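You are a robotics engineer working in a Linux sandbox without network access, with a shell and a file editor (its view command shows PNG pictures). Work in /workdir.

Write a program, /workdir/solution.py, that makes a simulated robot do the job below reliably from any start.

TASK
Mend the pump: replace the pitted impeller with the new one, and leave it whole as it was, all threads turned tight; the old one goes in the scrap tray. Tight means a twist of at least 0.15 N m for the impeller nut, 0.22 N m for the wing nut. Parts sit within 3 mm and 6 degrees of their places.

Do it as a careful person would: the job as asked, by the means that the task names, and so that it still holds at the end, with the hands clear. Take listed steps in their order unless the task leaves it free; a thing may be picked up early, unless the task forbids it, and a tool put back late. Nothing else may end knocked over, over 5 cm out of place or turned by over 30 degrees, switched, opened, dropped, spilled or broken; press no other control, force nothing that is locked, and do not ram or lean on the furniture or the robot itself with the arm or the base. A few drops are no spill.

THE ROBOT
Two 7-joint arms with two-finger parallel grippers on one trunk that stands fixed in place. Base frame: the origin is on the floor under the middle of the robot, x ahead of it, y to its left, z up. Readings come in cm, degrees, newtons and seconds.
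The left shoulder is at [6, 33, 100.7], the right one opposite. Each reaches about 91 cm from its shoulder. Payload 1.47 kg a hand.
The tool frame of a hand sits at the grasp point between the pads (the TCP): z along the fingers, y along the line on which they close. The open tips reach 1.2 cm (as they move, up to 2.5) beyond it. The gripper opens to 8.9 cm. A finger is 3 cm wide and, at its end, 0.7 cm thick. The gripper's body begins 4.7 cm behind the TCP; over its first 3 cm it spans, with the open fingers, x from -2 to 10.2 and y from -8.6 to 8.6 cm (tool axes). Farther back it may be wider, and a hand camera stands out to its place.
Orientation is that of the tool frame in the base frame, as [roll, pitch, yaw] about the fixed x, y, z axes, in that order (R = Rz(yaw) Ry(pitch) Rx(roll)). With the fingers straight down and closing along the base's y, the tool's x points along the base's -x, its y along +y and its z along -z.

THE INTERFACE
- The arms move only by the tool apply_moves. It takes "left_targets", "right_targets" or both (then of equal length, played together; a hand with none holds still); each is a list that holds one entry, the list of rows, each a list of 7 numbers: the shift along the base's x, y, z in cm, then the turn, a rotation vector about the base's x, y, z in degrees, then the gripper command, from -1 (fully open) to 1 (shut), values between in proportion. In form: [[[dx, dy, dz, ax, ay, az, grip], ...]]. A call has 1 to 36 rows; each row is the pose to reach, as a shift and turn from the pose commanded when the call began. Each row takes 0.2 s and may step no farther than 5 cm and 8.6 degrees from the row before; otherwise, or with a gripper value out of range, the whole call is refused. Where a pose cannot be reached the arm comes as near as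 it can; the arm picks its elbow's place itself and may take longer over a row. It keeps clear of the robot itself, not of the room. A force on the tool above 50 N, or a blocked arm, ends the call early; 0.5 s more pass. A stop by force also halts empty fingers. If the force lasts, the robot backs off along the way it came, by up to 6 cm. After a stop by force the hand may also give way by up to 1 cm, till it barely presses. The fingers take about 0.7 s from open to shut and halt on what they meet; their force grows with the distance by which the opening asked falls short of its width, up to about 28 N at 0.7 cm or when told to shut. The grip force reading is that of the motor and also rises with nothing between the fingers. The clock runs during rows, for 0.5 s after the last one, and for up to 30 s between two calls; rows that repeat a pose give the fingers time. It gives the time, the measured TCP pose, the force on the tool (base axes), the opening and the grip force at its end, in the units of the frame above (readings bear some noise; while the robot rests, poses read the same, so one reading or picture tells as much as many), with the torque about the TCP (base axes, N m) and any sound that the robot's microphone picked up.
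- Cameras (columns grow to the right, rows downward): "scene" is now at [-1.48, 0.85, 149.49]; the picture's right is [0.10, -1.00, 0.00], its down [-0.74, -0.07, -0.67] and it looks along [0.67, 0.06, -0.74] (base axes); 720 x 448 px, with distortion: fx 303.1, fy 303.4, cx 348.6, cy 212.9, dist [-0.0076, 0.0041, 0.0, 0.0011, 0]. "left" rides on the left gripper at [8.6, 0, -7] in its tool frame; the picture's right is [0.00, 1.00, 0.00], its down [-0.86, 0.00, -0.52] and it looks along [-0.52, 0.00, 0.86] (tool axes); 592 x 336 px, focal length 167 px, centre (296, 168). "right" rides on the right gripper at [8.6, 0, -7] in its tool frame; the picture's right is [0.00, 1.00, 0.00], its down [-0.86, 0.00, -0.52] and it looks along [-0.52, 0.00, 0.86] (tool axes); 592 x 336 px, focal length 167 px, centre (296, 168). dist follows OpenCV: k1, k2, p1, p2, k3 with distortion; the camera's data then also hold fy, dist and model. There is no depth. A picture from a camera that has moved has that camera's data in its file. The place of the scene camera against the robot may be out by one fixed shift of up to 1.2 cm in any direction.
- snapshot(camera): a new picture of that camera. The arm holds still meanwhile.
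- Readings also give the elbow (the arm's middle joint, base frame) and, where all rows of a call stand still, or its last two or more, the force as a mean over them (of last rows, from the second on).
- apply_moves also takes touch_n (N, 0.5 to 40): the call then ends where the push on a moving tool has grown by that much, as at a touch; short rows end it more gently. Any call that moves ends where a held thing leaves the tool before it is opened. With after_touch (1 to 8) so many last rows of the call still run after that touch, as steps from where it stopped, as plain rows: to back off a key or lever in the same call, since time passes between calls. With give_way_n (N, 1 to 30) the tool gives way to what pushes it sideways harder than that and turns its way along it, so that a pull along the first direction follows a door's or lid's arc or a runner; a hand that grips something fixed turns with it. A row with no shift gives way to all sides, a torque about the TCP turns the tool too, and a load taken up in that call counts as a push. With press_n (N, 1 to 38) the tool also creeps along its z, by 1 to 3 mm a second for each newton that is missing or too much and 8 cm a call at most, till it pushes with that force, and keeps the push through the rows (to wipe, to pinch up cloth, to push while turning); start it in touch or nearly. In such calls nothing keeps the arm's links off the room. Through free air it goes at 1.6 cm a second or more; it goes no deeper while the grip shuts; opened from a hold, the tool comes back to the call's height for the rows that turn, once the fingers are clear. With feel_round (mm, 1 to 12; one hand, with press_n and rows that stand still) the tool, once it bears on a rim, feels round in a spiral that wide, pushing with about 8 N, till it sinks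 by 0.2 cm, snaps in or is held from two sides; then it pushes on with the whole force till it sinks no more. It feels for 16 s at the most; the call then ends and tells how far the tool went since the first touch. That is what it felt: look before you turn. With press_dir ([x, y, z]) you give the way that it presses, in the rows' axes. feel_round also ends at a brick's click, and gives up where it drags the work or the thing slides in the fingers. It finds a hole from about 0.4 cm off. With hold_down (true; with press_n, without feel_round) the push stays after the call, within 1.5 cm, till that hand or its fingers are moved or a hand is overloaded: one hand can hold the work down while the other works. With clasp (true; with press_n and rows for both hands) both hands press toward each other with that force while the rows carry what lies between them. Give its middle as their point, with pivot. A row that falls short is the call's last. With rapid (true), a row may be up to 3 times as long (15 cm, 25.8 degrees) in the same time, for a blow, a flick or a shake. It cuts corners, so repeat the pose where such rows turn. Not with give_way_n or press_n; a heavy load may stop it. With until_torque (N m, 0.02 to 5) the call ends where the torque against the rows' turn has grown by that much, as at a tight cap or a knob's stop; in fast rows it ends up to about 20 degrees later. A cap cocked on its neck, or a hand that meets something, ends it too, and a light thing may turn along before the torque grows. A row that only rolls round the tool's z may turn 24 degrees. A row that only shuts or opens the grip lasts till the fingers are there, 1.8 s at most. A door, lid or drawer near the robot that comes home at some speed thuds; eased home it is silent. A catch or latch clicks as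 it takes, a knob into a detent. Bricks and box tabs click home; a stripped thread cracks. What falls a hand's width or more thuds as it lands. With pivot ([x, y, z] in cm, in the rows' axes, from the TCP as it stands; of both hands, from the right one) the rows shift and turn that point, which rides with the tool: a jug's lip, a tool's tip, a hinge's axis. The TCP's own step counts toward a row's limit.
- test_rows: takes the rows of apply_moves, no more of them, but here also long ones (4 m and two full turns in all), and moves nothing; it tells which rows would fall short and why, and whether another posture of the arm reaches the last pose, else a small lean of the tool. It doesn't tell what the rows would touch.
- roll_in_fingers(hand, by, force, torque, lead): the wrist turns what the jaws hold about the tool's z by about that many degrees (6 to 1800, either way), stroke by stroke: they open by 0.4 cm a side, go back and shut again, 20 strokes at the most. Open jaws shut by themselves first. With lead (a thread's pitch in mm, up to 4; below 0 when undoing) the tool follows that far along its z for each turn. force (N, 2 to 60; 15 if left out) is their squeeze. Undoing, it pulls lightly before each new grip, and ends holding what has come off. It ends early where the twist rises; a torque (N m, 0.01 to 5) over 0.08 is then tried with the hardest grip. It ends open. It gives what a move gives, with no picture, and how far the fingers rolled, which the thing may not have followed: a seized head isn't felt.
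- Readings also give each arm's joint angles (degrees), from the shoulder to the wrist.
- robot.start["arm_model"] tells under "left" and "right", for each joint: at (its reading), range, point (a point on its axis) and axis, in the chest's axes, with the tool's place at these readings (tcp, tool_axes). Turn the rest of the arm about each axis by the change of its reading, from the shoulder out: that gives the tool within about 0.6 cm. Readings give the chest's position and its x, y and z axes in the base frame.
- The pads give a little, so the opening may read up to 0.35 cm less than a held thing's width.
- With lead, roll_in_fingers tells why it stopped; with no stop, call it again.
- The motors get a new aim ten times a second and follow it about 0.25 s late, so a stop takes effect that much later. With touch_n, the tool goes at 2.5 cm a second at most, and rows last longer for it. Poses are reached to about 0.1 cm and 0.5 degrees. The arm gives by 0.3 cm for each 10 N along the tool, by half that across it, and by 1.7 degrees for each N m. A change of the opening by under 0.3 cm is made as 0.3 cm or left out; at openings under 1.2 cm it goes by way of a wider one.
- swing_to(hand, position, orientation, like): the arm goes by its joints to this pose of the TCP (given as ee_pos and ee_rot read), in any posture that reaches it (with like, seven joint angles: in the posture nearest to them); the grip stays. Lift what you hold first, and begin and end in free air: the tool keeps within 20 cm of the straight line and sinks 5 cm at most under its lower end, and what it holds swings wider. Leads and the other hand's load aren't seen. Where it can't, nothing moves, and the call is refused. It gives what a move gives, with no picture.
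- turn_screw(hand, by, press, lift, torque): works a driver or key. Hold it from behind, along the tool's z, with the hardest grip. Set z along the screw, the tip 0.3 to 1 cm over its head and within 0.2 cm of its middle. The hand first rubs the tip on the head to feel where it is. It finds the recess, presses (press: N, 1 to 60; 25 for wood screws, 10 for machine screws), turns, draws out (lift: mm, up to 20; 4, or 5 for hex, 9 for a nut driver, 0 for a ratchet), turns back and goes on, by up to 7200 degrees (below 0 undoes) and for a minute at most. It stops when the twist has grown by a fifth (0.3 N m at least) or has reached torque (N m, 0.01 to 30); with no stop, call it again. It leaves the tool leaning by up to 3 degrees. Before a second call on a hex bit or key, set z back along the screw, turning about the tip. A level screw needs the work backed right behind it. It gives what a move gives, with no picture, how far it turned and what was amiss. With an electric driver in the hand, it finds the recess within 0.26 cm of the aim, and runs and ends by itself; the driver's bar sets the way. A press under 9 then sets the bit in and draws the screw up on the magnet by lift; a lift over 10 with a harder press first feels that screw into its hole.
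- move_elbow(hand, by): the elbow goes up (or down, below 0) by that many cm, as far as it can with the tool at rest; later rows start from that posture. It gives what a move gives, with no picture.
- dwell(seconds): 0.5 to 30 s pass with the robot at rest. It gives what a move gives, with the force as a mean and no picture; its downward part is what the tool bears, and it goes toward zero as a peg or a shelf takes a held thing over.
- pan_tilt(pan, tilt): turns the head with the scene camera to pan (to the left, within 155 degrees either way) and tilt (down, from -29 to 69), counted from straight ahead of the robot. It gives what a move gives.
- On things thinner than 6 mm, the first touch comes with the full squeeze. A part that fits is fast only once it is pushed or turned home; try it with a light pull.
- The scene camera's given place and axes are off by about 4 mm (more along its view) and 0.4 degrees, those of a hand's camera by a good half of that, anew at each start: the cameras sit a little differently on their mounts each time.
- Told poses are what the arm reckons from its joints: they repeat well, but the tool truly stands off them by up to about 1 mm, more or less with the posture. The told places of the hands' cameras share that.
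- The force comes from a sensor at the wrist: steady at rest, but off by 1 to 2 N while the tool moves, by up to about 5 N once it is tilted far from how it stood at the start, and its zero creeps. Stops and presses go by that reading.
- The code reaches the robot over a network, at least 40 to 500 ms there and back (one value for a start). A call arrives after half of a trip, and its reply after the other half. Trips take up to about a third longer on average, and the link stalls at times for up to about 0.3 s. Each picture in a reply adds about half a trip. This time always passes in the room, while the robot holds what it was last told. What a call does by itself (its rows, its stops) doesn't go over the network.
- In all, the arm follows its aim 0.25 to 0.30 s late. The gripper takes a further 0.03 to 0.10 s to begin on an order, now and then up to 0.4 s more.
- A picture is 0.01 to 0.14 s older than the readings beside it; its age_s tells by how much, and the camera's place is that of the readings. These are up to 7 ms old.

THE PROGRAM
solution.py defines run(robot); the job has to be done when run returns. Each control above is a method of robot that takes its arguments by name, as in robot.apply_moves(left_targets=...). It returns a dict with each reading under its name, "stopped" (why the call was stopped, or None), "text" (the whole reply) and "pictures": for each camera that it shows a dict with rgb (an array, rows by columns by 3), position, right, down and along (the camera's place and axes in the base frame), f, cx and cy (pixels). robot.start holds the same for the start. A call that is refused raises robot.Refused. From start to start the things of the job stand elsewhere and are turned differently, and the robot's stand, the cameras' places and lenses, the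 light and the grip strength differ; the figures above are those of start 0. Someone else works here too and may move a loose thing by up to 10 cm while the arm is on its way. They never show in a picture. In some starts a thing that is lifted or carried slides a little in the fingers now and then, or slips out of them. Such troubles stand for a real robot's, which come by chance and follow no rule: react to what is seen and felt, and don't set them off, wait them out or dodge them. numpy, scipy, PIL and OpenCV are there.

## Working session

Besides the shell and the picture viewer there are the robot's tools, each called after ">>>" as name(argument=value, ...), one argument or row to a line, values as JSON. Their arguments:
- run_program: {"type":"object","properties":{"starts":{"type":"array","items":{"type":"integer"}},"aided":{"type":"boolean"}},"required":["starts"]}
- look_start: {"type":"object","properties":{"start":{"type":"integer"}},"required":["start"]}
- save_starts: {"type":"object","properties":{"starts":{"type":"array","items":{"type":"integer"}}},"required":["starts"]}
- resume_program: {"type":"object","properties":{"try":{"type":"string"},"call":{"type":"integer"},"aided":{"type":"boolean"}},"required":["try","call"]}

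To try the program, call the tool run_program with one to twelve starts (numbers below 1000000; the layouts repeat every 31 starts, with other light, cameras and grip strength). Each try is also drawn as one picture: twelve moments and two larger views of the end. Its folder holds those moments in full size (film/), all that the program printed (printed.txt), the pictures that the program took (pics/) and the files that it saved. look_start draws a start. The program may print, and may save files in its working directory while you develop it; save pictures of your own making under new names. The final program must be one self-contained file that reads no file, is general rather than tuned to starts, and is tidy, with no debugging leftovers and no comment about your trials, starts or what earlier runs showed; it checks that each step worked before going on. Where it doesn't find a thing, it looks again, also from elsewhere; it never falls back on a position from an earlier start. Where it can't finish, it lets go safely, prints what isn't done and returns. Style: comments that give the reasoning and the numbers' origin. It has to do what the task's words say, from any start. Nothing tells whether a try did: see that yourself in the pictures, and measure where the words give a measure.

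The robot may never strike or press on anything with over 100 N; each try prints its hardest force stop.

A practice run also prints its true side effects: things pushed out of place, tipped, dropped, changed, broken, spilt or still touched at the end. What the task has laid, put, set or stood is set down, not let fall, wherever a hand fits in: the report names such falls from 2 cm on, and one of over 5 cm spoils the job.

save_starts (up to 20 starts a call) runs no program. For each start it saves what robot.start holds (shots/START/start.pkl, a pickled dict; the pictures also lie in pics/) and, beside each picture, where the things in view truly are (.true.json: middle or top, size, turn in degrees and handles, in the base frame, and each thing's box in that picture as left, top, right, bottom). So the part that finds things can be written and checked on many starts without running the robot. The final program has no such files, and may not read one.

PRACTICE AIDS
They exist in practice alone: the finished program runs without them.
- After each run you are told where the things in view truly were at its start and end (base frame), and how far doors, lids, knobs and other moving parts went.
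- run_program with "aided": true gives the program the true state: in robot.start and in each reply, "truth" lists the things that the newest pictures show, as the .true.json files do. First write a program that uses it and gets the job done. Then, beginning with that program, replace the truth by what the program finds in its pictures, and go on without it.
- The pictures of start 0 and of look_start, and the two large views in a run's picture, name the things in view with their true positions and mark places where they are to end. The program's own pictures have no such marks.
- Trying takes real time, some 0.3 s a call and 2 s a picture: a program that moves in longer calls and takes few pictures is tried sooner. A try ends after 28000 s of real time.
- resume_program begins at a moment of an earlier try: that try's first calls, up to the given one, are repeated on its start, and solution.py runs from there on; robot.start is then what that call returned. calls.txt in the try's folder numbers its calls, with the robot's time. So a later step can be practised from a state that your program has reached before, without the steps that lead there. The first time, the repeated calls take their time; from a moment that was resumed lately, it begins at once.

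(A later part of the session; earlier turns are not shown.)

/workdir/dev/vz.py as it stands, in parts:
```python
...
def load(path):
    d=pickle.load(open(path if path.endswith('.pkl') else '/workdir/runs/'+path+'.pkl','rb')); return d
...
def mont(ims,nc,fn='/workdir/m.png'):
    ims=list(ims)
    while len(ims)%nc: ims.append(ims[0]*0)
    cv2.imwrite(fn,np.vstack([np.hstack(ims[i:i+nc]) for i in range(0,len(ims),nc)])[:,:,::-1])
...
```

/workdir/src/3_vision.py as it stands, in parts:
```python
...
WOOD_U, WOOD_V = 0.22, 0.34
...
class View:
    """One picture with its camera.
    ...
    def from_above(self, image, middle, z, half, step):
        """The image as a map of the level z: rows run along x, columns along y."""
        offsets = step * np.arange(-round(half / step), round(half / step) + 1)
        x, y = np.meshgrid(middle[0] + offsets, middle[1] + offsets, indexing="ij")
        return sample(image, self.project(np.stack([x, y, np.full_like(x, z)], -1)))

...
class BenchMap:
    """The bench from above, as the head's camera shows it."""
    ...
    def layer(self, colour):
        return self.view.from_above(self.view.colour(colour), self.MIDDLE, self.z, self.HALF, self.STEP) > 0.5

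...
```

```bash
cd /workdir; cat src/3_vision.py; cat dev/env.py; cat dev/t10.py
```

```text
# ----------------------------------------------------------------------------------------------
# Seeing
# ----------------------------------------------------------------------------------------------

# Colours are told apart by u = log(R/G) and v = log(G/B), which shadows leave alone. The bench top
# fills most of every picture and serves as the colour card: each picture is balanced so that the
# wood has its usual colour.
WOOD_U, WOOD_V = 0.22, 0.34


def ramp(x, zero, one):
    return np.clip((x - zero) / (one - zero), 0, 1)


def finger_reach(opening):
    """How far the fingertips stand beyond the TCP: they swing on 5.5 cm links."""
    return np.sqrt(5.467 ** 2 - (opening / 2 - 0.935) ** 2) - 3.0


def sample(image, pixels):
    """The image between its pixels, 0 outside of it."""
    pixels = np.float32(pixels)
    return cv2.remap(image, pixels[..., 0], pixels[..., 1], cv2.INTER_LINEAR)


def fill(mask, corners):
    hull = cv2.convexHull(np.float32(np.clip(corners, -1e4, 1e4)))
    cv2.fillConvexPoly(mask, np.int32(np.round(hull * 16)), 1, shift=4)


class View:
    """One picture with its camera.

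    mount: the correction of the told camera, as a shift and a turn in the camera's own axes.
    hand: TCP, tool rotation and opening, if the camera rides on a hand that hides part of the view.
    """

    def __init__(self, picture, mount=np.zeros(6), hand=None):
        self.rgb = np.float32(picture["rgb"])
        self.told_place = np.array(picture["position"], float)
        self.told_axes = Rotation.from_matrix(
            np.array([picture["right"], picture["down"], picture["along"]], float).T).as_matrix()
        self.focal = np.array([picture["f"], picture.get("fy", picture["f"])], float)
        self.centre = np.array([picture["cx"], picture["cy"]], float)
        self.lens = picture.get("dist")
        self.remount(mount)
        self.clear = self._unhidden(hand)
        self._balance()
        self._colours = {}

    def remount(self, mount):
        self.place = self.told_place + self.told_axes @ mount[:3]
        self.axes = self.told_axes @ Rotation.from_rotvec(mount[3:], degrees=True).as_matrix()

    def project(self, points):
        seen = (np.asarray(points, float) - self.place) @ self.axes
        xy = seen[..., :2] / np.maximum(seen[..., 2:], 0.05)
        if self.lens is not None:
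            k1, k2, p1, p2, k3 = self.lens
            xy = np.clip(xy, -2, 2)
            x, y = xy[..., 0], xy[..., 1]
            r = x * x + y * y
            radial = 1 + r * (k1 + r * (k2 + r * k3))
            xy = np.stack([x * radial + 2 * p1 * x * y + p2 * (r + 2 * x * x),
                           y * radial + p1 * (r + 2 * y * y) + 2 * p2 * x * y], -1)
        return self.centre + self.focal * xy

    def _unhidden(self, hand):
        """1 where the picture shows the room, 0 on the hand's own fingers and body."""
        hidden = np.zeros(self.rgb.shape[:2], np.uint8)
        if hand is not None:
            tcp, rotation, opening = hand
            pad, tip = opening / 2, finger_reach(opening)
            bodies = [box((-9, 2.3), (-9, 9), (-4.4, -5))]
            for side in (-1, 1):
                fingertip = box((-1.6, 1.6), side * np.array([pad - 0.1, pad + 0.9]), (tip + 0.1, tip - 4))
                finger = box((-1.7, 1.7), side * np.array([pad, pad + 1.6]), (tip - 1.4, tip - 6))
                knuckle = box((-2, 2), side * np.array([pad - 0.1, pad + 2.4]), (tip - 3.6,))
                root = box((-2, 2), side * np.array([1.5, pad + 5]), (-4.7,))
                bodies += [fingertip, finger, np.vstack([knuckle, root])]
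            for body in bodies:
                fill(hidden, self.project(rotation.apply(body) + tcp))
        hidden[[0, 1, -2, -1], :] = hidden[:, [0, 1, -2, -1]] = 1
        return np.float32(1 - hidden)

    def hide(self, shape, pose):
        """Count what a held part covers as hidden."""
        hidden = np.zeros(self.clear.shape, np.uint8)
        for solid in shape.solids:
            fill(hidden, self.project(placed(np.vstack([solid, solid * [1, 1, 0] - [0, 0, 0.5]]), pose)))
        self.clear = self.clear * (1 - cv2.dilate(hidden, np.ones((11, 11), np.uint8)))

    def _balance(self):
        logs = np.log(cv2.GaussianBlur(self.rgb, (0, 0), 0.8) + 3)
        u, v = logs[..., 0] - logs[..., 1], logs[..., 1] - logs[..., 2]
        # The wood is the commonest brown; its colour is so even that the mode is sharp.
        brown = (self.clear > 0) & (abs(u - WOOD_U) < 0.15) & (abs(v - WOOD_V) < 0.17) & (logs[..., 1] > 3.7)
        wood = np.array([WOOD_U, WOOD_V, np.log(100)])
        if brown.sum() > 500:
            counts, us, vs = np.histogram2d(u[brown], v[brown], bins=30)
            i, j = np.unravel_index(cv2.GaussianBlur(counts, (0, 0), 1).argmax(), counts.shape)
            brown &= (abs(u - us[i:i + 2].mean()) < 0.05) & (abs(v - vs[j:j + 2].mean()) < 0.06)
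            wood = np.array([np.median(channel[brown]) for channel in (u, v, logs[..., 1])])
        self.u, self.v = np.float32(u - wood[0] + WOOD_U), np.float32(v - wood[1] + WOOD_V)
        self.light = np.float32(np.exp(logs[..., 1] - wood[2]))
        self.rgb = cv2.GaussianBlur(self.rgb, (0, 0), 0.6) / np.float32(np.exp(wood[2]))

    def colour(self, name):
        """How surely each pixel has that colour, from 0 to 1. Limits lie midway between colours."""
        if name not in self._colours:
            u, v, light = self.u, self.v, self.light
            tests = {
                "wood": lambda: [ramp(abs(u - WOOD_U), 0.1, 0.05), ramp(abs(v - WOOD_V), 0.14, 0.08),
                                 ramp(light, 0.3, 0.45)],
                "steel": lambda: [ramp(u + 0.6 * v, 0.36, 0.22), ramp(u, -0.24, -0.12),
                                  ramp(v, -0.25, -0.1), ramp(light, 0.2, 0.35)],
                "brass": lambda: [ramp(v - 0.12 * np.minimum(1, 2 - light), 0.36, 0.62), ramp(u, -0.15, 0),
                                  ramp(u, 0.95, 0.75)],
                "rust": lambda: [ramp(light, 0.62, 0.42), ramp(u, -0.1, 0.03), ramp(u, 0.75, 0.55),
                                 ramp(v, 0.85, 0.65)],
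                "red": lambda: [ramp(u, 0.5, 0.8), ramp(v, 0.55, 0.35)],
                "green": lambda: [ramp(u, -0.2, -0.4), ramp(v, 0.05, 0.2)],
                "blue": lambda: [ramp(u, -0.15, -0.35), ramp(v, -0.05, -0.2)],
            }[name]()
            self._colours[name] = np.float32(np.min(tests, axis=0))
        return self._colours[name]

    def from_above(self, image, middle, z, half, step):
        """The image as a map of the level z: rows run along x, columns along y."""
        offsets = step * np.arange(-round(half / step), round(half / step) + 1)
        x, y = np.meshgrid(middle[0] + offsets, middle[1] + offsets, indexing="ij")
        return sample(image, self.project(np.stack([x, y, np.full_like(x, z)], -1)))

    def onto_level(self, points, z):
        """Where the sight lines through these points meet the level z."""
        rays = points - self.place
        return self.place[:2] + rays[:, :2] * ((z - self.place[2]) / np.minimum(rays[:, 2:], -0.5))


def match(view, shape, near, radius, avoid=()):
    """Search a level for a part, within radius of the pose near. Gives the score and the pose.

    The score is the share of the part's colour inside its outline less that in a band round it:
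    1 for a clean sight. Hidden pixels count for neither. avoid lists (place, radius) to leave out.
    """
    step = max(0.06, shape.radius / 30, radius / 160)
    band = max(2, round(min(0.8, 0.45 * shape.radius) / step))
    margin = round((shape.radius + 1.5 * shape.height) / step) + band
    span = max(1, round(radius / step))
    level = near[2] + shape.level
    half = (span + margin) * step
    clear = view.from_above(view.clear, near, level, half, step)
    votes = view.from_above(view.clear * (2 * view.colour(shape.colour) - 1), near, level, half, step)
    offsets = step * np.arange(-span, span + 1)
    x, y = np.meshgrid(near[0] + offsets, near[1] + offsets, indexing="ij")
    outside = np.hypot(x - near[0], y - near[1]) > radius + step
    for place, clearing in avoid:
        outside |= np.hypot(x - place[0], y - place[1]) < clearing
    best = (-1.0, np.array(near, float))
    for yaw in near[3] + (np.arange(-0.5, 0.5, 1 / 24) * shape.period if shape.period else np.zeros(1)):
        pose = np.append(near[:3], yaw)
        inner = np.zeros((2 * margin + 1,) * 2, np.uint8)
        for solid in shape.solids:
            fill(inner, (view.onto_level(placed(solid, pose), level) - near[:2])[:, ::-1] / step + margin)
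        outer = cv2.dilate(inner, cv2.getStructuringElement(cv2.MORPH_ELLIPSE, (2 * band + 1,) * 2)) - inner
        scores = 0
        for sign, zone in ((0.5, inner), (-0.5, outer)):
            zone = np.float32(zone / max(1, zone.sum()))
            seen = cv2.matchTemplate(clear, zone, cv2.TM_CCORR)
            scores = scores + sign * cv2.matchTemplate(votes, zone, cv2.TM_CCORR) / np.maximum(seen, 0.45)
        scores[outside] = -1
        i, j = np.unravel_index(scores.argmax(), scores.shape)
        if scores[i, j] > best[0]:
            best = (float(scores[i, j]), pose + [offsets[i], offsets[j], 0, 0])
    return best


def along_outline(view, corners, pose):
    """Points 1.5 px apart on the outline of a convex body, with the outward normals in the picture."""
    pixels = view.project(placed(corners, pose))
    order = cv2.convexHull(np.float32(pixels), returnPoints=False)[:, 0]
    order = np.append(order, order[0])
    sides = np.diff(pixels[order], axis=0)
    lengths = np.maximum(np.linalg.norm(sides, axis=1), 1e-6)
    ends = np.append(0, np.cumsum(lengths))
    spots = np.arange(0.5, ends[-1], max(1.5, ends[-1] / 400))
    k = np.searchsorted(ends, spots, side="right") - 1
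    share = ((spots - ends[k]) / lengths[k])[:, None]
    points = corners[order[k]] * (1 - share) + corners[order[k + 1]] * share
    normals = sides[k][:, ::-1] * [1, -1] / lengths[k, None]
    normals *= np.sign(np.sum(normals * (pixels[order[k]] - pixels.mean(0)), axis=1))[:, None]
    return points, normals


def find_edges(view, shape, pose, reach):
    """Pair points on the part's outline and holes with the edges within reach (px) of them.

    Gives the points in the part's frame, their normals, the edges' pixels and a weight for each.
    """
    steps = np.arange(-reach - 2, reach + 2.1, 0.5)
    covers = []
    for solid in shape.solids:
        covers.append(np.zeros(view.clear.shape, np.float32))
        fill(covers[-1], view.project(placed(solid, pose)))
    covered = np.sum(covers, axis=0)
    found = []
    for index, corners in enumerate(shape.solids + shape.holes):
        points, normals = along_outline(view, corners, pose)
        if not len(points):
            continue
        pixels = view.project(placed(points, pose))
        across = pixels[:, None] + steps[:, None] * normals[:, None]
        rgb = sample(view.rgb, across)
        slope = np.linalg.norm(rgb[:, 6:-2] - rgb[:, 2:-6], axis=2)
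        if index < len(covers):
            visible = sample(covered - covers[index], (pixels + 1.5 * normals)[None])[0] < 0.1
            inside = sample(view.colour(shape.colour), across)
        else:
            visible = True
            inside = -np.log(rgb.sum(2) + 0.1)
        visible = visible & (sample(view.clear, pixels[:, None] + [[-1.5], [1.5]] * normals[:, None]).min(1) > 0.9)
        # The colour says which edge is the part's; the steepest slope says just where it lies.
        drop = np.clip(inside[:, :-8] - inside[:, 8:], 0, 1)
        merit = slope * drop * np.exp(-0.5 * (steps[4:-4] / reach) ** 2)
        rows, k = np.arange(len(points)), merit.argmax(1)
        window = np.exp(-0.5 * (steps[4:-4] - steps[4:-4][k, None]) ** 2 / 1.2 ** 2) * slope ** 2
        shift = window @ steps[4:-4] / (window.sum(1) + 1e-9)
        weights = ramp(drop[rows, k], 0.2, 0.6) * ramp(slope[rows, k], 0.03, 0.12)
        found.append([part[visible] for part in (points, normals, pixels + shift[:, None] * normals, weights)])
    return [np.concatenate(parts) for parts in zip(*found)]


def fit(views, shape, pose, freedom, mount=None):
    """Fit a part's pose to the edges in one or more views. Gives pose, share of fitting edges, mount.

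    freedom: how far x, y, z and yaw may be off. With mount, the camera's mount is fitted too; it
    is told to about 0.25 cm and 0.25 degrees.
    """
    start = np.append(pose, np.zeros(6) if mount is None else mount)
    prior = np.append(pose, np.zeros(6))
    spread = np.append(freedom, np.full(6, 0.0 if mount is None else 0.25))
    free = spread > 0
    state = start.copy()

    def misses(values, edges):
        state[free] = values
        result = []
        for view, (points, normals, pixels, _) in zip(views, edges):
            if mount is not None:
                view.remount(state[4:])
            result.append(np.sum((view.project(placed(points, state[:4])) - pixels) * normals, axis=1))
        return np.concatenate(result)

    def costs(values, edges, weights, scale):
        miss = misses(values, edges)
        # Neighbouring edge points err alike, so each counts for little against the prior.
        return np.append(0.5 * weights * miss / np.sqrt(1 + abs(miss) / scale),
                         (values - prior[free]) / spread[free])

    for reach in (5, 3.5, 2.5, 2):
        edges = [find_edges(view, shape, state[:4], reach) for view in views]
        weights = np.concatenate([edge[3] for edge in edges])
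        if weights.sum() < 8:
            return np.array(pose, float), 0.0, mount
        values = least_squares(costs, state[free], args=(edges, weights, reach / 8), max_nfev=12).x
        miss = misses(values, edges)
    return state[:4], float(np.mean((abs(miss) < 1) & (weights > 0.3))), state[4:]


def vane_yaw(views, pose):
    """The yaw of an impeller (it repeats every 60 degrees) and how well its vanes show, up to 6.

    Each vane's top is lighter than the flank that faces the camera. The vanes lie a little
    behind the corners of the six-sided bore, and are swept back.
    """
    top = np.linspace([0.51, 1.5, 0.93], [0.72, 3.2, 0.93], 12)
    yaws = pose[3] + np.arange(-30, 30, 0.5)
    scores = np.zeros(len(yaws))
    for view in views:
        light = np.log(view.rgb[..., :2].sum(2) + 0.1)
        for i, yaw in enumerate(yaws):
            for vane in range(6):
                turned = np.append(pose[:3], yaw + 60 * vane)
                facing = np.sign((view.place - placed(top[6], turned))[:2] @ heading(turned[3]))
                pixels = view.project(placed([top, top + [0.17 * facing, 0, -0.48]], turned))
                upper, lower = sample(light, pixels)
                scores[i] += np.tanh(4 * np.mean((upper - lower) * sample(view.clear, pixels).min(0)))
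    peak = yaws[scores.argmax()]
    offsets = wrap(yaws - peak, 60)
    weights = np.maximum(scores - 0.6 * scores.max(), 1e-9) * (abs(offsets) < 6)
    return peak + weights @ offsets / weights.sum(), scores.max() / len(views)


class BenchMap:
    """The bench from above, as the head's camera shows it."""

    MIDDLE, HALF, STEP = np.array([60.0, 0.0]), 65.0, 0.5

    def __init__(self, view, z):
        self.view, self.z = view, z
        offsets = np.arange(-self.HALF, self.HALF + 0.1, self.STEP)
        self.places = np.stack(np.meshgrid(offsets, offsets, indexing="ij"), -1) + self.MIDDLE
        # The bench's front face is of the same wood as its top, but much darker.
        bare = self.layer("wood") & (view.from_above(view.light, self.MIDDLE, z, self.HALF, self.STEP) > 0.68)
        count, labels, stats, _ = cv2.connectedComponentsWithStats(np.uint8(bare))
        self.bare = labels == 1 + np.argmax(stats[1:, cv2.CC_STAT_AREA]) if count > 1 else bare
        # Specks of a cell or two are stains.
        self.bare = cv2.morphologyEx(np.uint8(self.bare), cv2.MORPH_CLOSE, np.ones((3, 3), np.uint8))
        self._room = self.STEP * cv2.distanceTransform(self.bare, cv2.DIST_L2, 5)

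    def layer(self, colour):
        return self.view.from_above(self.view.colour(colour), self.MIDDLE, self.z, self.HALF, self.STEP) > 0.5

    def room(self, places):
        """How far the bare bench extends round each of these places."""
        cells = np.int32(np.round((places[..., :2] - self.MIDDLE + self.HALF) / self.STEP))
        cells = np.clip(cells, 0, len(self._room) - 1)
        return self._room[cells[..., 0], cells[..., 1]]

    def pumps(self):
        """Places that may be the pump, the likeliest first.

        It is green on a blue plate and has bench round it, which the leaflet's drawings have not.
        """
        green, blue = self.layer("green"), self.layer("blue")
        painted = cv2.morphologyEx(np.uint8(green | blue), cv2.MORPH_CLOSE, np.ones((5, 5), np.uint8))
        count, labels = cv2.connectedComponents(painted)
        found = []
        for label in range(1, count):
            blob = labels == label
            rim = (cv2.dilate(np.uint8(blob), np.ones((9, 9), np.uint8)) > 0) & ~blob
            score = min((blob & green).sum(), (blob & blue).sum()) * self.bare[rim].mean() * self.STEP ** 2
            if score > 2:
                found.append((score, self.places[blob].mean(0)))
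        return [place for _, place in sorted(found, key=lambda entry: -entry[0])]

    def leaflet(self, pump):
        """Points on the leaflet, a white card that leans back behind the pump by about 20 degrees."""
        white = self.layer("steel") & (self.places[..., 0] > pump[0] + 12) & (abs(self.places[..., 1] - pump[1]) < 30)
        white &= (np.indices(white.shape) % 2 == 0).all(0)
        depth = self.STEP * (~(self.bare > 0)).astype(np.uint8)[:, :].cumsum(0)
        return np.column_stack([self.places[white], np.full(white.sum(), self.z + 3)])

import sys,glob,pickle; sys.path.insert(0,'/workdir/dev')
import numpy as np
for f in ['1_head','2_models','3_vision']: exec(open(f'/workdir/src/{f}.py').read())
from vz import load,tru,mont
np.set_printoptions(precision=3,suppress=True,linewidth=200)
def hand_of(d):
    r=d['read'];p=d['pic']
    return 'left' if np.linalg.norm(np.array(r['left_ee_pos'])-p['position'])<np.linalg.norm(np.array(r['right_ee_pos'])-p['position']) else 'right'
def view(name,mount=np.zeros(6)):
    d=load(name); r=d['read']; hd=None
    if 'left_ee_pos' in r and 'dist' not in d['pic']:
        h=hand_of(d); hd=(np.array(r[h+'_ee_pos']),Rotation.from_euler('xyz',r[h+'_ee_rot'],degrees=True),r[h+'_grip_width'])
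    v=View(d['pic'],mount,hd); v.raw=d['pic']['rgb']; v.d=d; v.name=name; return v
def draw(v,shape,pose,half=100,k=2.5,reach=2,mask=True):
    uv=v.project(pose[:3]+[0,0,shape.level]); off=half-uv
    M=np.array([[k,0,off[0]*k],[0,k,off[1]*k]],float)
    src=v.raw.copy()
    if mask: src[...,2]=np.where(v.clear>0,src[...,2],np.minimum(255,src[...,2]+50.))
    im=cv2.warpAffine(src,M,(int(2*half*k),int(2*half*k)),flags=cv2.INTER_CUBIC); im=(255*(im/255.)**0.8).astype(np.uint8)
    pts,n,px,w=find_edges(v,shape,pose,reach)
    for q,e,ww in zip(v.project(placed(pts,pose)),px,w):
        cv2.circle(im,tuple(np.int32(np.round((q+off)*k))),1,(0,255,255),-1)
        if ww>0.3: cv2.circle(im,tuple(np.int32(np.round((e+off)*k))),1,(255,0,255),-1)
    cv2.putText(im,v.name[-28:],(5,18),0,0.5,(255,255,0),1); return im
exec(open('/workdir/dev/env.py').read())
import json,time
ims=[]
for s in range(31):
    d=pickle.load(open(f'/workdir/shots/{s}/start.pkl','rb')); v=View(d['pictures']['scene']); t0=time.time()
    T={}
    for c in ('left','right','scene'):
        for x in json.load(open(f'/workdir/shots/{s}/pics/000_{c}.true.json'))['things']:
            if 'centre' in x: T[x['name']]=x
    m=BenchMap(v,74); P=m.pumps(); pc=np.array(T['pump cover']['centre'])
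    si,pi=match(v,NEW_IMPELLER,np.array([*P[0],74,0]),45); st,pt=match(v,TRAY,np.array([*P[0],74,0]),45); sc,pp=match(v,COVER,np.array([*P[0],81.4,0]),8)
    e=lambda p,n:(p[:2]-T[n]['centre'][:2]).round(1) if n in T else p[:2].round(0)
    print(s,len(P),'pump',(P[0]-pc[:2]).round(1),'cover %.2f'%sc,e(pp,'pump cover'),pp[3],'imp %.2f'%si,e(pi,'new impeller'),'tray %.2f'%st,e(pt,'scrap tray'),'front',m.places[...,0][m._room>0][m.places[...,1][m._room>0]==0].min(),round(time.time()-t0,1))
    o=v.from_above(np.float32(d['pictures']['scene']['rgb']),m.MIDDLE,74,m.HALF,m.STEP); o[...,2]+=70*m.bare; ims.append(np.uint8(np.clip(o,0,255))[::-1,::-1][40:175])
mont(ims,6)
```

```bash
cd /workdir; cat > dev/t11.py <<'E'
exec(open('/workdir/dev/env.py').read())
ims=[]
for s in (6,0):
    d=pickle.load(open(f'/workdir/shots/{s}/start.pkl','rb')); v=View(d['pictures']['scene'])
    m=BenchMap(v,74)
    o=v.from_above(np.float32(d['pictures']['scene']['rgb']),m.MIDDLE,74,m.HALF,m.STEP)
    ims.append(np.uint8(np.clip(o,0,255))[::-1,::-1])
    ims.append(np.uint8(np.stack([m.bare,m.layer('green'),m.layer('blue')],-1)*255)[::-1,::-1])
    ims.append(np.uint8(np.stack([m.layer('wood'),m.layer('wood'),m.layer('red')],-1)*255)[::-1,::-1])
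ims=[cv2.resize(np.ascontiguousarray(i),None,fx=2,fy=2,interpolation=cv2.INTER_NEAREST) for i in ims]
mont(ims,3)
E
python3 dev/t11.py
```

```text
(no output)
```

View /workdir/m.png

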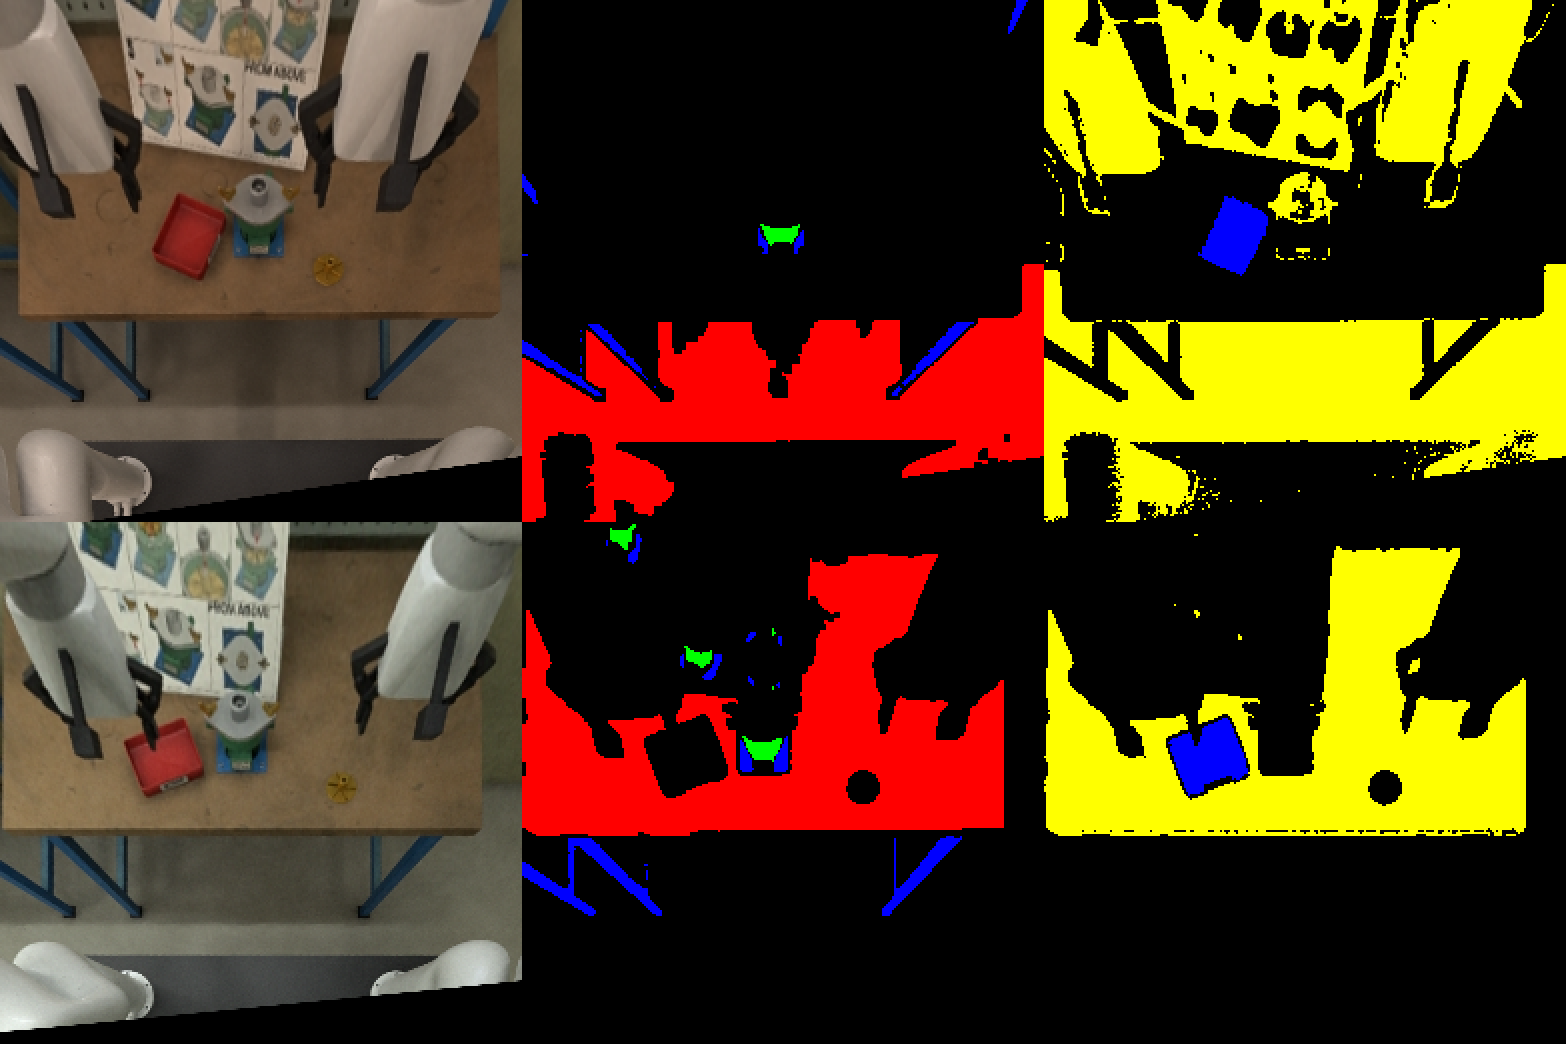

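```bash
cd /workdir; python3 - <<'E'
s=open('src/3_vision.py').read()
old=s[s.index("        # The wood is the commonest brown"):s.index("            i, j = np.unravel_index(cv2.GaussianBlur(counts")]
new='''        # The wood is the commonest brown; its colour is so even that the mode is sharp. Under a warm
        # cast grey things look brown too, so the deeper browns count for more.
        brown = (self.clear > 0) & (abs(u - WOOD_U) < 0.17) & (abs(v - WOOD_V) < 0.19) & (logs[..., 1] > 3.5)
        wood = np.array([WOOD_U, WOOD_V, np.log(100)])
        if brown.sum() > 500:
            counts, us, vs = np.histogram2d(u[brown], v[brown], bins=34, weights=np.exp(5 * (u + v)[brown]))
'''
s=s.replace(old,new)
s=s.replace("        self.light = np.float32(np.exp(logs[..., 1] - wood[2]))\n","        self.light = np.float32(np.exp(logs[..., 1] - wood[2]))\n        self.wood = wood\n")
open('src/3_vision.py','w').write(s)
E
cat > dev/t11.py <<'E'
exec(open('/workdir/dev/env.py').read())
for s in range(31):
    d=pickle.load(open(f'/workdir/shots/{s}/start.pkl','rb'))
    print(s,*[ '%s %.2f %.2f %3d |'%(c,*View(d['pictures'][c]).wood[:2],np.exp(View(d['pictures'][c]).wood[2])) for c in ('scene','left','right')])
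E
python3 dev/t11.py; python3 dev/t10.py
```

```text
0 scene 0.18 0.35  95 | left 0.20 0.39 106 | right 0.21 0.36 110 |
1 scene 0.23 0.37  95 | left 0.25 0.34 100 | right 0.20 0.34  95 |
2 scene 0.24 0.38  88 | left 0.19 0.34  82 | right 0.27 0.39 103 |
3 scene 0.24 0.37  93 | left 0.16 0.35  99 | right 0.24 0.38 101 |
4 scene 0.22 0.36  95 | left 0.22 0.36  94 | right 0.23 0.39  98 |
5 scene 0.23 0.36 105 | left 0.22 0.37 103 | right 0.17 0.32 108 |
6 scene 0.31 0.40  77 | left 0.22 0.38  96 | right 0.24 0.36  92 |
7 scene 0.19 0.33  96 | left 0.11 0.28 103 | right 0.19 0.33 106 |
8 scene 0.24 0.36 108 | left 0.31 0.38 113 | right 0.20 0.32 112 |
9 scene 0.20 0.36 121 | left 0.25 0.38 114 | right 0.24 0.38 120 |
10 scene 0.22 0.36  89 | left 0.23 0.35 110 | right 0.21 0.36 106 |
11 scene 0.19 0.39  94 | left 0.21 0.38  91 | right 0.26 0.39 121 |
12 scene 0.17 0.33 105 | left 0.17 0.31 103 | right 0.16 0.31 106 |
13 scene 0.19 0.32 114 | left 0.24 0.33  93 | right 0.23 0.34 105 |
14 scene 0.21 0.33 107 | left 0.19 0.33 120 | right 0.18 0.33 120 |
15 scene 0.24 0.41  90 | left 0.23 0.39  94 | right 0.25 0.39 100 |
16 scene 0.16 0.25  95 | left 0.23 0.34  97 | right 0.20 0.34 112 |
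17 scene 0.20 0.33 107 | left 0.16 0.31 118 | right 0.17 0.32 127 |
18 scene 0.24 0.36  98 | left 0.23 0.38 119 | right 0.22 0.36 103 |
19 scene 0.22 0.33 102 | left 0.16 0.30 104 | right 0.18 0.31  95 |
20 scene 0.28 0.42 118 | left 0.24 0.41 126 | right 0.32 0.47 125 |
21 scene 0.15 0.30  91 | left 0.16 0.30  95 | right 0.13 0.28 115 |
22 scene 0.21 0.34  96 | left 0.26 0.36  93 | right 0.20 0.35  95 |
23 scene 0.16 0.30 105 | left 0.20 0.31  95 | right 0.20 0.31 104 |
24 scene 0.25 0.41 112 | left 0.21 0.39 126 | right 0.23 0.41 122 |
25 scene 0.23 0.38  95 | left 0.22 0.40  93 | right 0.22 0.43 110 |
26 scene 0.17 0.32  82 | left 0.21 0.34  90 | right 0.08 0.26  92 |
27 scene 0.23 0.33 103 | left 0.23 0.34 104 | right 0.23 0.34 109 |
28 scene 0.28 0.42 109 | left 0.24 0.42 122 | right 0.27 0.41 133 |
29 scene 0.26 0.34 111 | left 0.21 0.33 116 | right 0.19 0.33 120 |
30 scene 0.25 0.34 100 | left 0.23 0.33 111 | right 0.24 0.37 103 |
0 1 pump [-0.7 -0.3] cover 0.54 [-0.7 -0.3] -90.0 imp 0.87 [ 0.6 -0.3] tray 0.82 [ 0.8 -0.1] front 48.5 0.3
1 1 pump [-0.3  0.4] cover 0.56 [0.3 0.4] -90.0 imp 0.49 [0.8 0. ] tray 0.79 [65. 31.] front 49.0 0.3
2 1 pump [-1.3 -0.2] cover 0.57 [-1.3 -0.2] -90.0 imp 0.87 [ 0.1 -0.3] tray 0.84 [62. 19.] front 48.0 0.3
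3 1 pump [-0.2  0.2] cover 0.54 [-0.2  0.2] -90.0 imp 0.87 [1.2 0.1] tray 0.80 [1.3 0.5] front 49.0 0.3
4 1 pump [-1.1  0.3] cover 0.63 [0.2 0.6] -75.0 imp 0.89 [0.2 0.4] tray 0.67 [0.4 0.1] front 48.5 0.3
5 1 pump [-0.1  0.7] cover 0.54 [0.2 0.4] -90.0 imp 0.86 [1.1 0.3] tray 0.89 [1.3 0.3] front 49.0 0.3
6 1 pump [-2.3  0.7] cover 0.59 [-1.   1.2] -67.49999999999999 imp 0.87 [-0.7  0.4] tray 0.85 [-0.7  0.8] front 47.0 0.3
7 1 pump [-1.  -0.4] cover 0.57 [0.4 0.2] -67.49999999999999 imp 0.86 [ 0.4 -0.7] tray 0.90 [ 0.6 -0.6] front 48.5 0.3
8 1 pump [0.4 0.2] cover 0.58 [ 1.7 -0. ] 67.50000000000009 imp 0.80 [2.1 0.3] tray 0.80 [72. 29.] front 49.5 0.3
9 1 pump [-1.4  0.3] cover 0.56 [-1.1  0.3] -90.0 imp 0.88 [-0.1  0.3] tray 0.78 [72. 27.] front 48.0 0.3
10 1 pump [-1.2 -0.1] cover 0.57 [-0.4  0.4] 82.50000000000007 imp 0.82 [ 0.1 -0.1] tray 0.87 [0.3 0.4] front 48.0 0.3
11 1 pump [-0.1  0.3] cover 0.56 [-0.1  0.3] -90.0 imp 0.88 [1.2 0.3] tray 0.77 [1.3 0.3] front 49.5 0.3
12 1 pump [-0.4 -0.4] cover 0.58 [1.2 0.1] -67.49999999999999 imp 0.87 [ 1.  -0.7] tray 0.74 [70. 21.] front 49.0 0.3
13 1 pump [-0.6  0.7] cover 0.57 [0.2 0.7] 82.50000000000007 imp 0.87 [0.4 0.4] tray 0.69 [71. 19.] front 48.5 0.3
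14 1 pump [-0.5 -0.4] cover 0.60 [ 0.8 -0.1] -75.0 imp 0.90 [ 0.8 -0.7] tray 0.66 [78. 11.] front 49.0 0.3
15 1 pump [-2.5  0. ] cover 0.62 [-1.1  0.6] -67.49999999999999 imp 0.63 [-0.9 -0.1] tray 0.62 [69. 16.] front 47.0 0.3
16 1 pump [-2.2 -0.4] cover 0.62 [-0.8 -0.1] -75.0 imp 0.89 [-0.5 -0.5] tray 0.73 [-0.6 -0.7] front 47.5 0.3
17 1 pump [-1.5  0.5] cover 0.58 [-0.1  1. ] -67.49999999999999 imp 0.86 [-0.   0.1] tray 0.79 [-0.5  0.1] front 48.0 0.3
18 1 pump [-1.4  0. ] cover 0.61 [-0.3  0.3] 82.50000000000007 imp 0.61 [-0.2 -0.4] tray 0.59 [71. 26.] front 48.0 0.3
19 1 pump [-1.4  1.7] cover 0.58 [-0.1  2. ] -67.49999999999999 imp 0.86 [-0.   1.5] tray 0.87 [0.2 1.6] front 48.0 0.3
20 1 pump [-0.2  0. ] cover 0.59 [1.4 0.6] -67.49999999999999 imp 0.83 [ 1.4 -0. ] tray 0.45 [72. 16.] front 49.5 0.3
21 1 pump [-1.4  0.6] cover 0.58 [-0.1  1.1] -67.49999999999999 imp 0.81 [-0.1  0.6] tray 0.79 [-0.   0.6] front 48.0 0.3
22 1 pump [-1.5  0.1] cover 0.62 [-0.2  0.1] -75.0 imp 0.88 [-0.3 -0.4] tray 0.67 [ 0.1 -0.6] front 47.5 0.3
23 1 pump [-2.   0.3] cover 0.54 [-1.7  0.3] -90.0 imp 0.88 [-0.1  0.2] tray 0.86 [-0.6  0.1] front 47.5 0.3
24 1 pump [-0.9 -0.9] cover 0.61 [ 0.5 -0.4] -37.49999999999998 imp 0.88 [ 0.6 -0.6] tray 0.83 [ 1.  -0.6] front 49.0 0.4
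25 1 pump [-0.8  0.4] cover 0.58 [0.8 1.2] -67.49999999999999 imp 0.88 [0.6 0.2] tray 0.32 [77. 27.] front 48.5 0.3
26 1 pump [-1.7  0.3] cover 0.58 [-0.4  0.6] -75.0 imp 0.85 [-0.4  0.1] tray 0.75 [-0.1  0. ] front 47.5 0.3
27 1 pump [-1.3 -0.1] cover 0.60 [0.  0.6] -67.49999999999999 imp 0.62 [-0.   0.2] tray 0.83 [0.1 0.1] front 48.0 0.3
28 1 pump [-1.1  1.3] cover 0.55 [-1.1  1.3] -90.0 imp 0.89 [0.3 1.2] tray 0.80 [0.8 1.5] front 48.5 0.3
29 1 pump [-1.9  1.5] cover 0.60 [-0.8  1.7] -75.0 imp 0.87 [-0.6  1.3] tray 0.77 [-0.4  1.4] front 47.5 0.3
30 1 pump [-0.3  0.5] cover 0.57 [1. 1.] -67.49999999999999 imp 0.85 [ 1.1 -0. ] tray 0.79 [1.3 0.4] front 49.0 0.3
```

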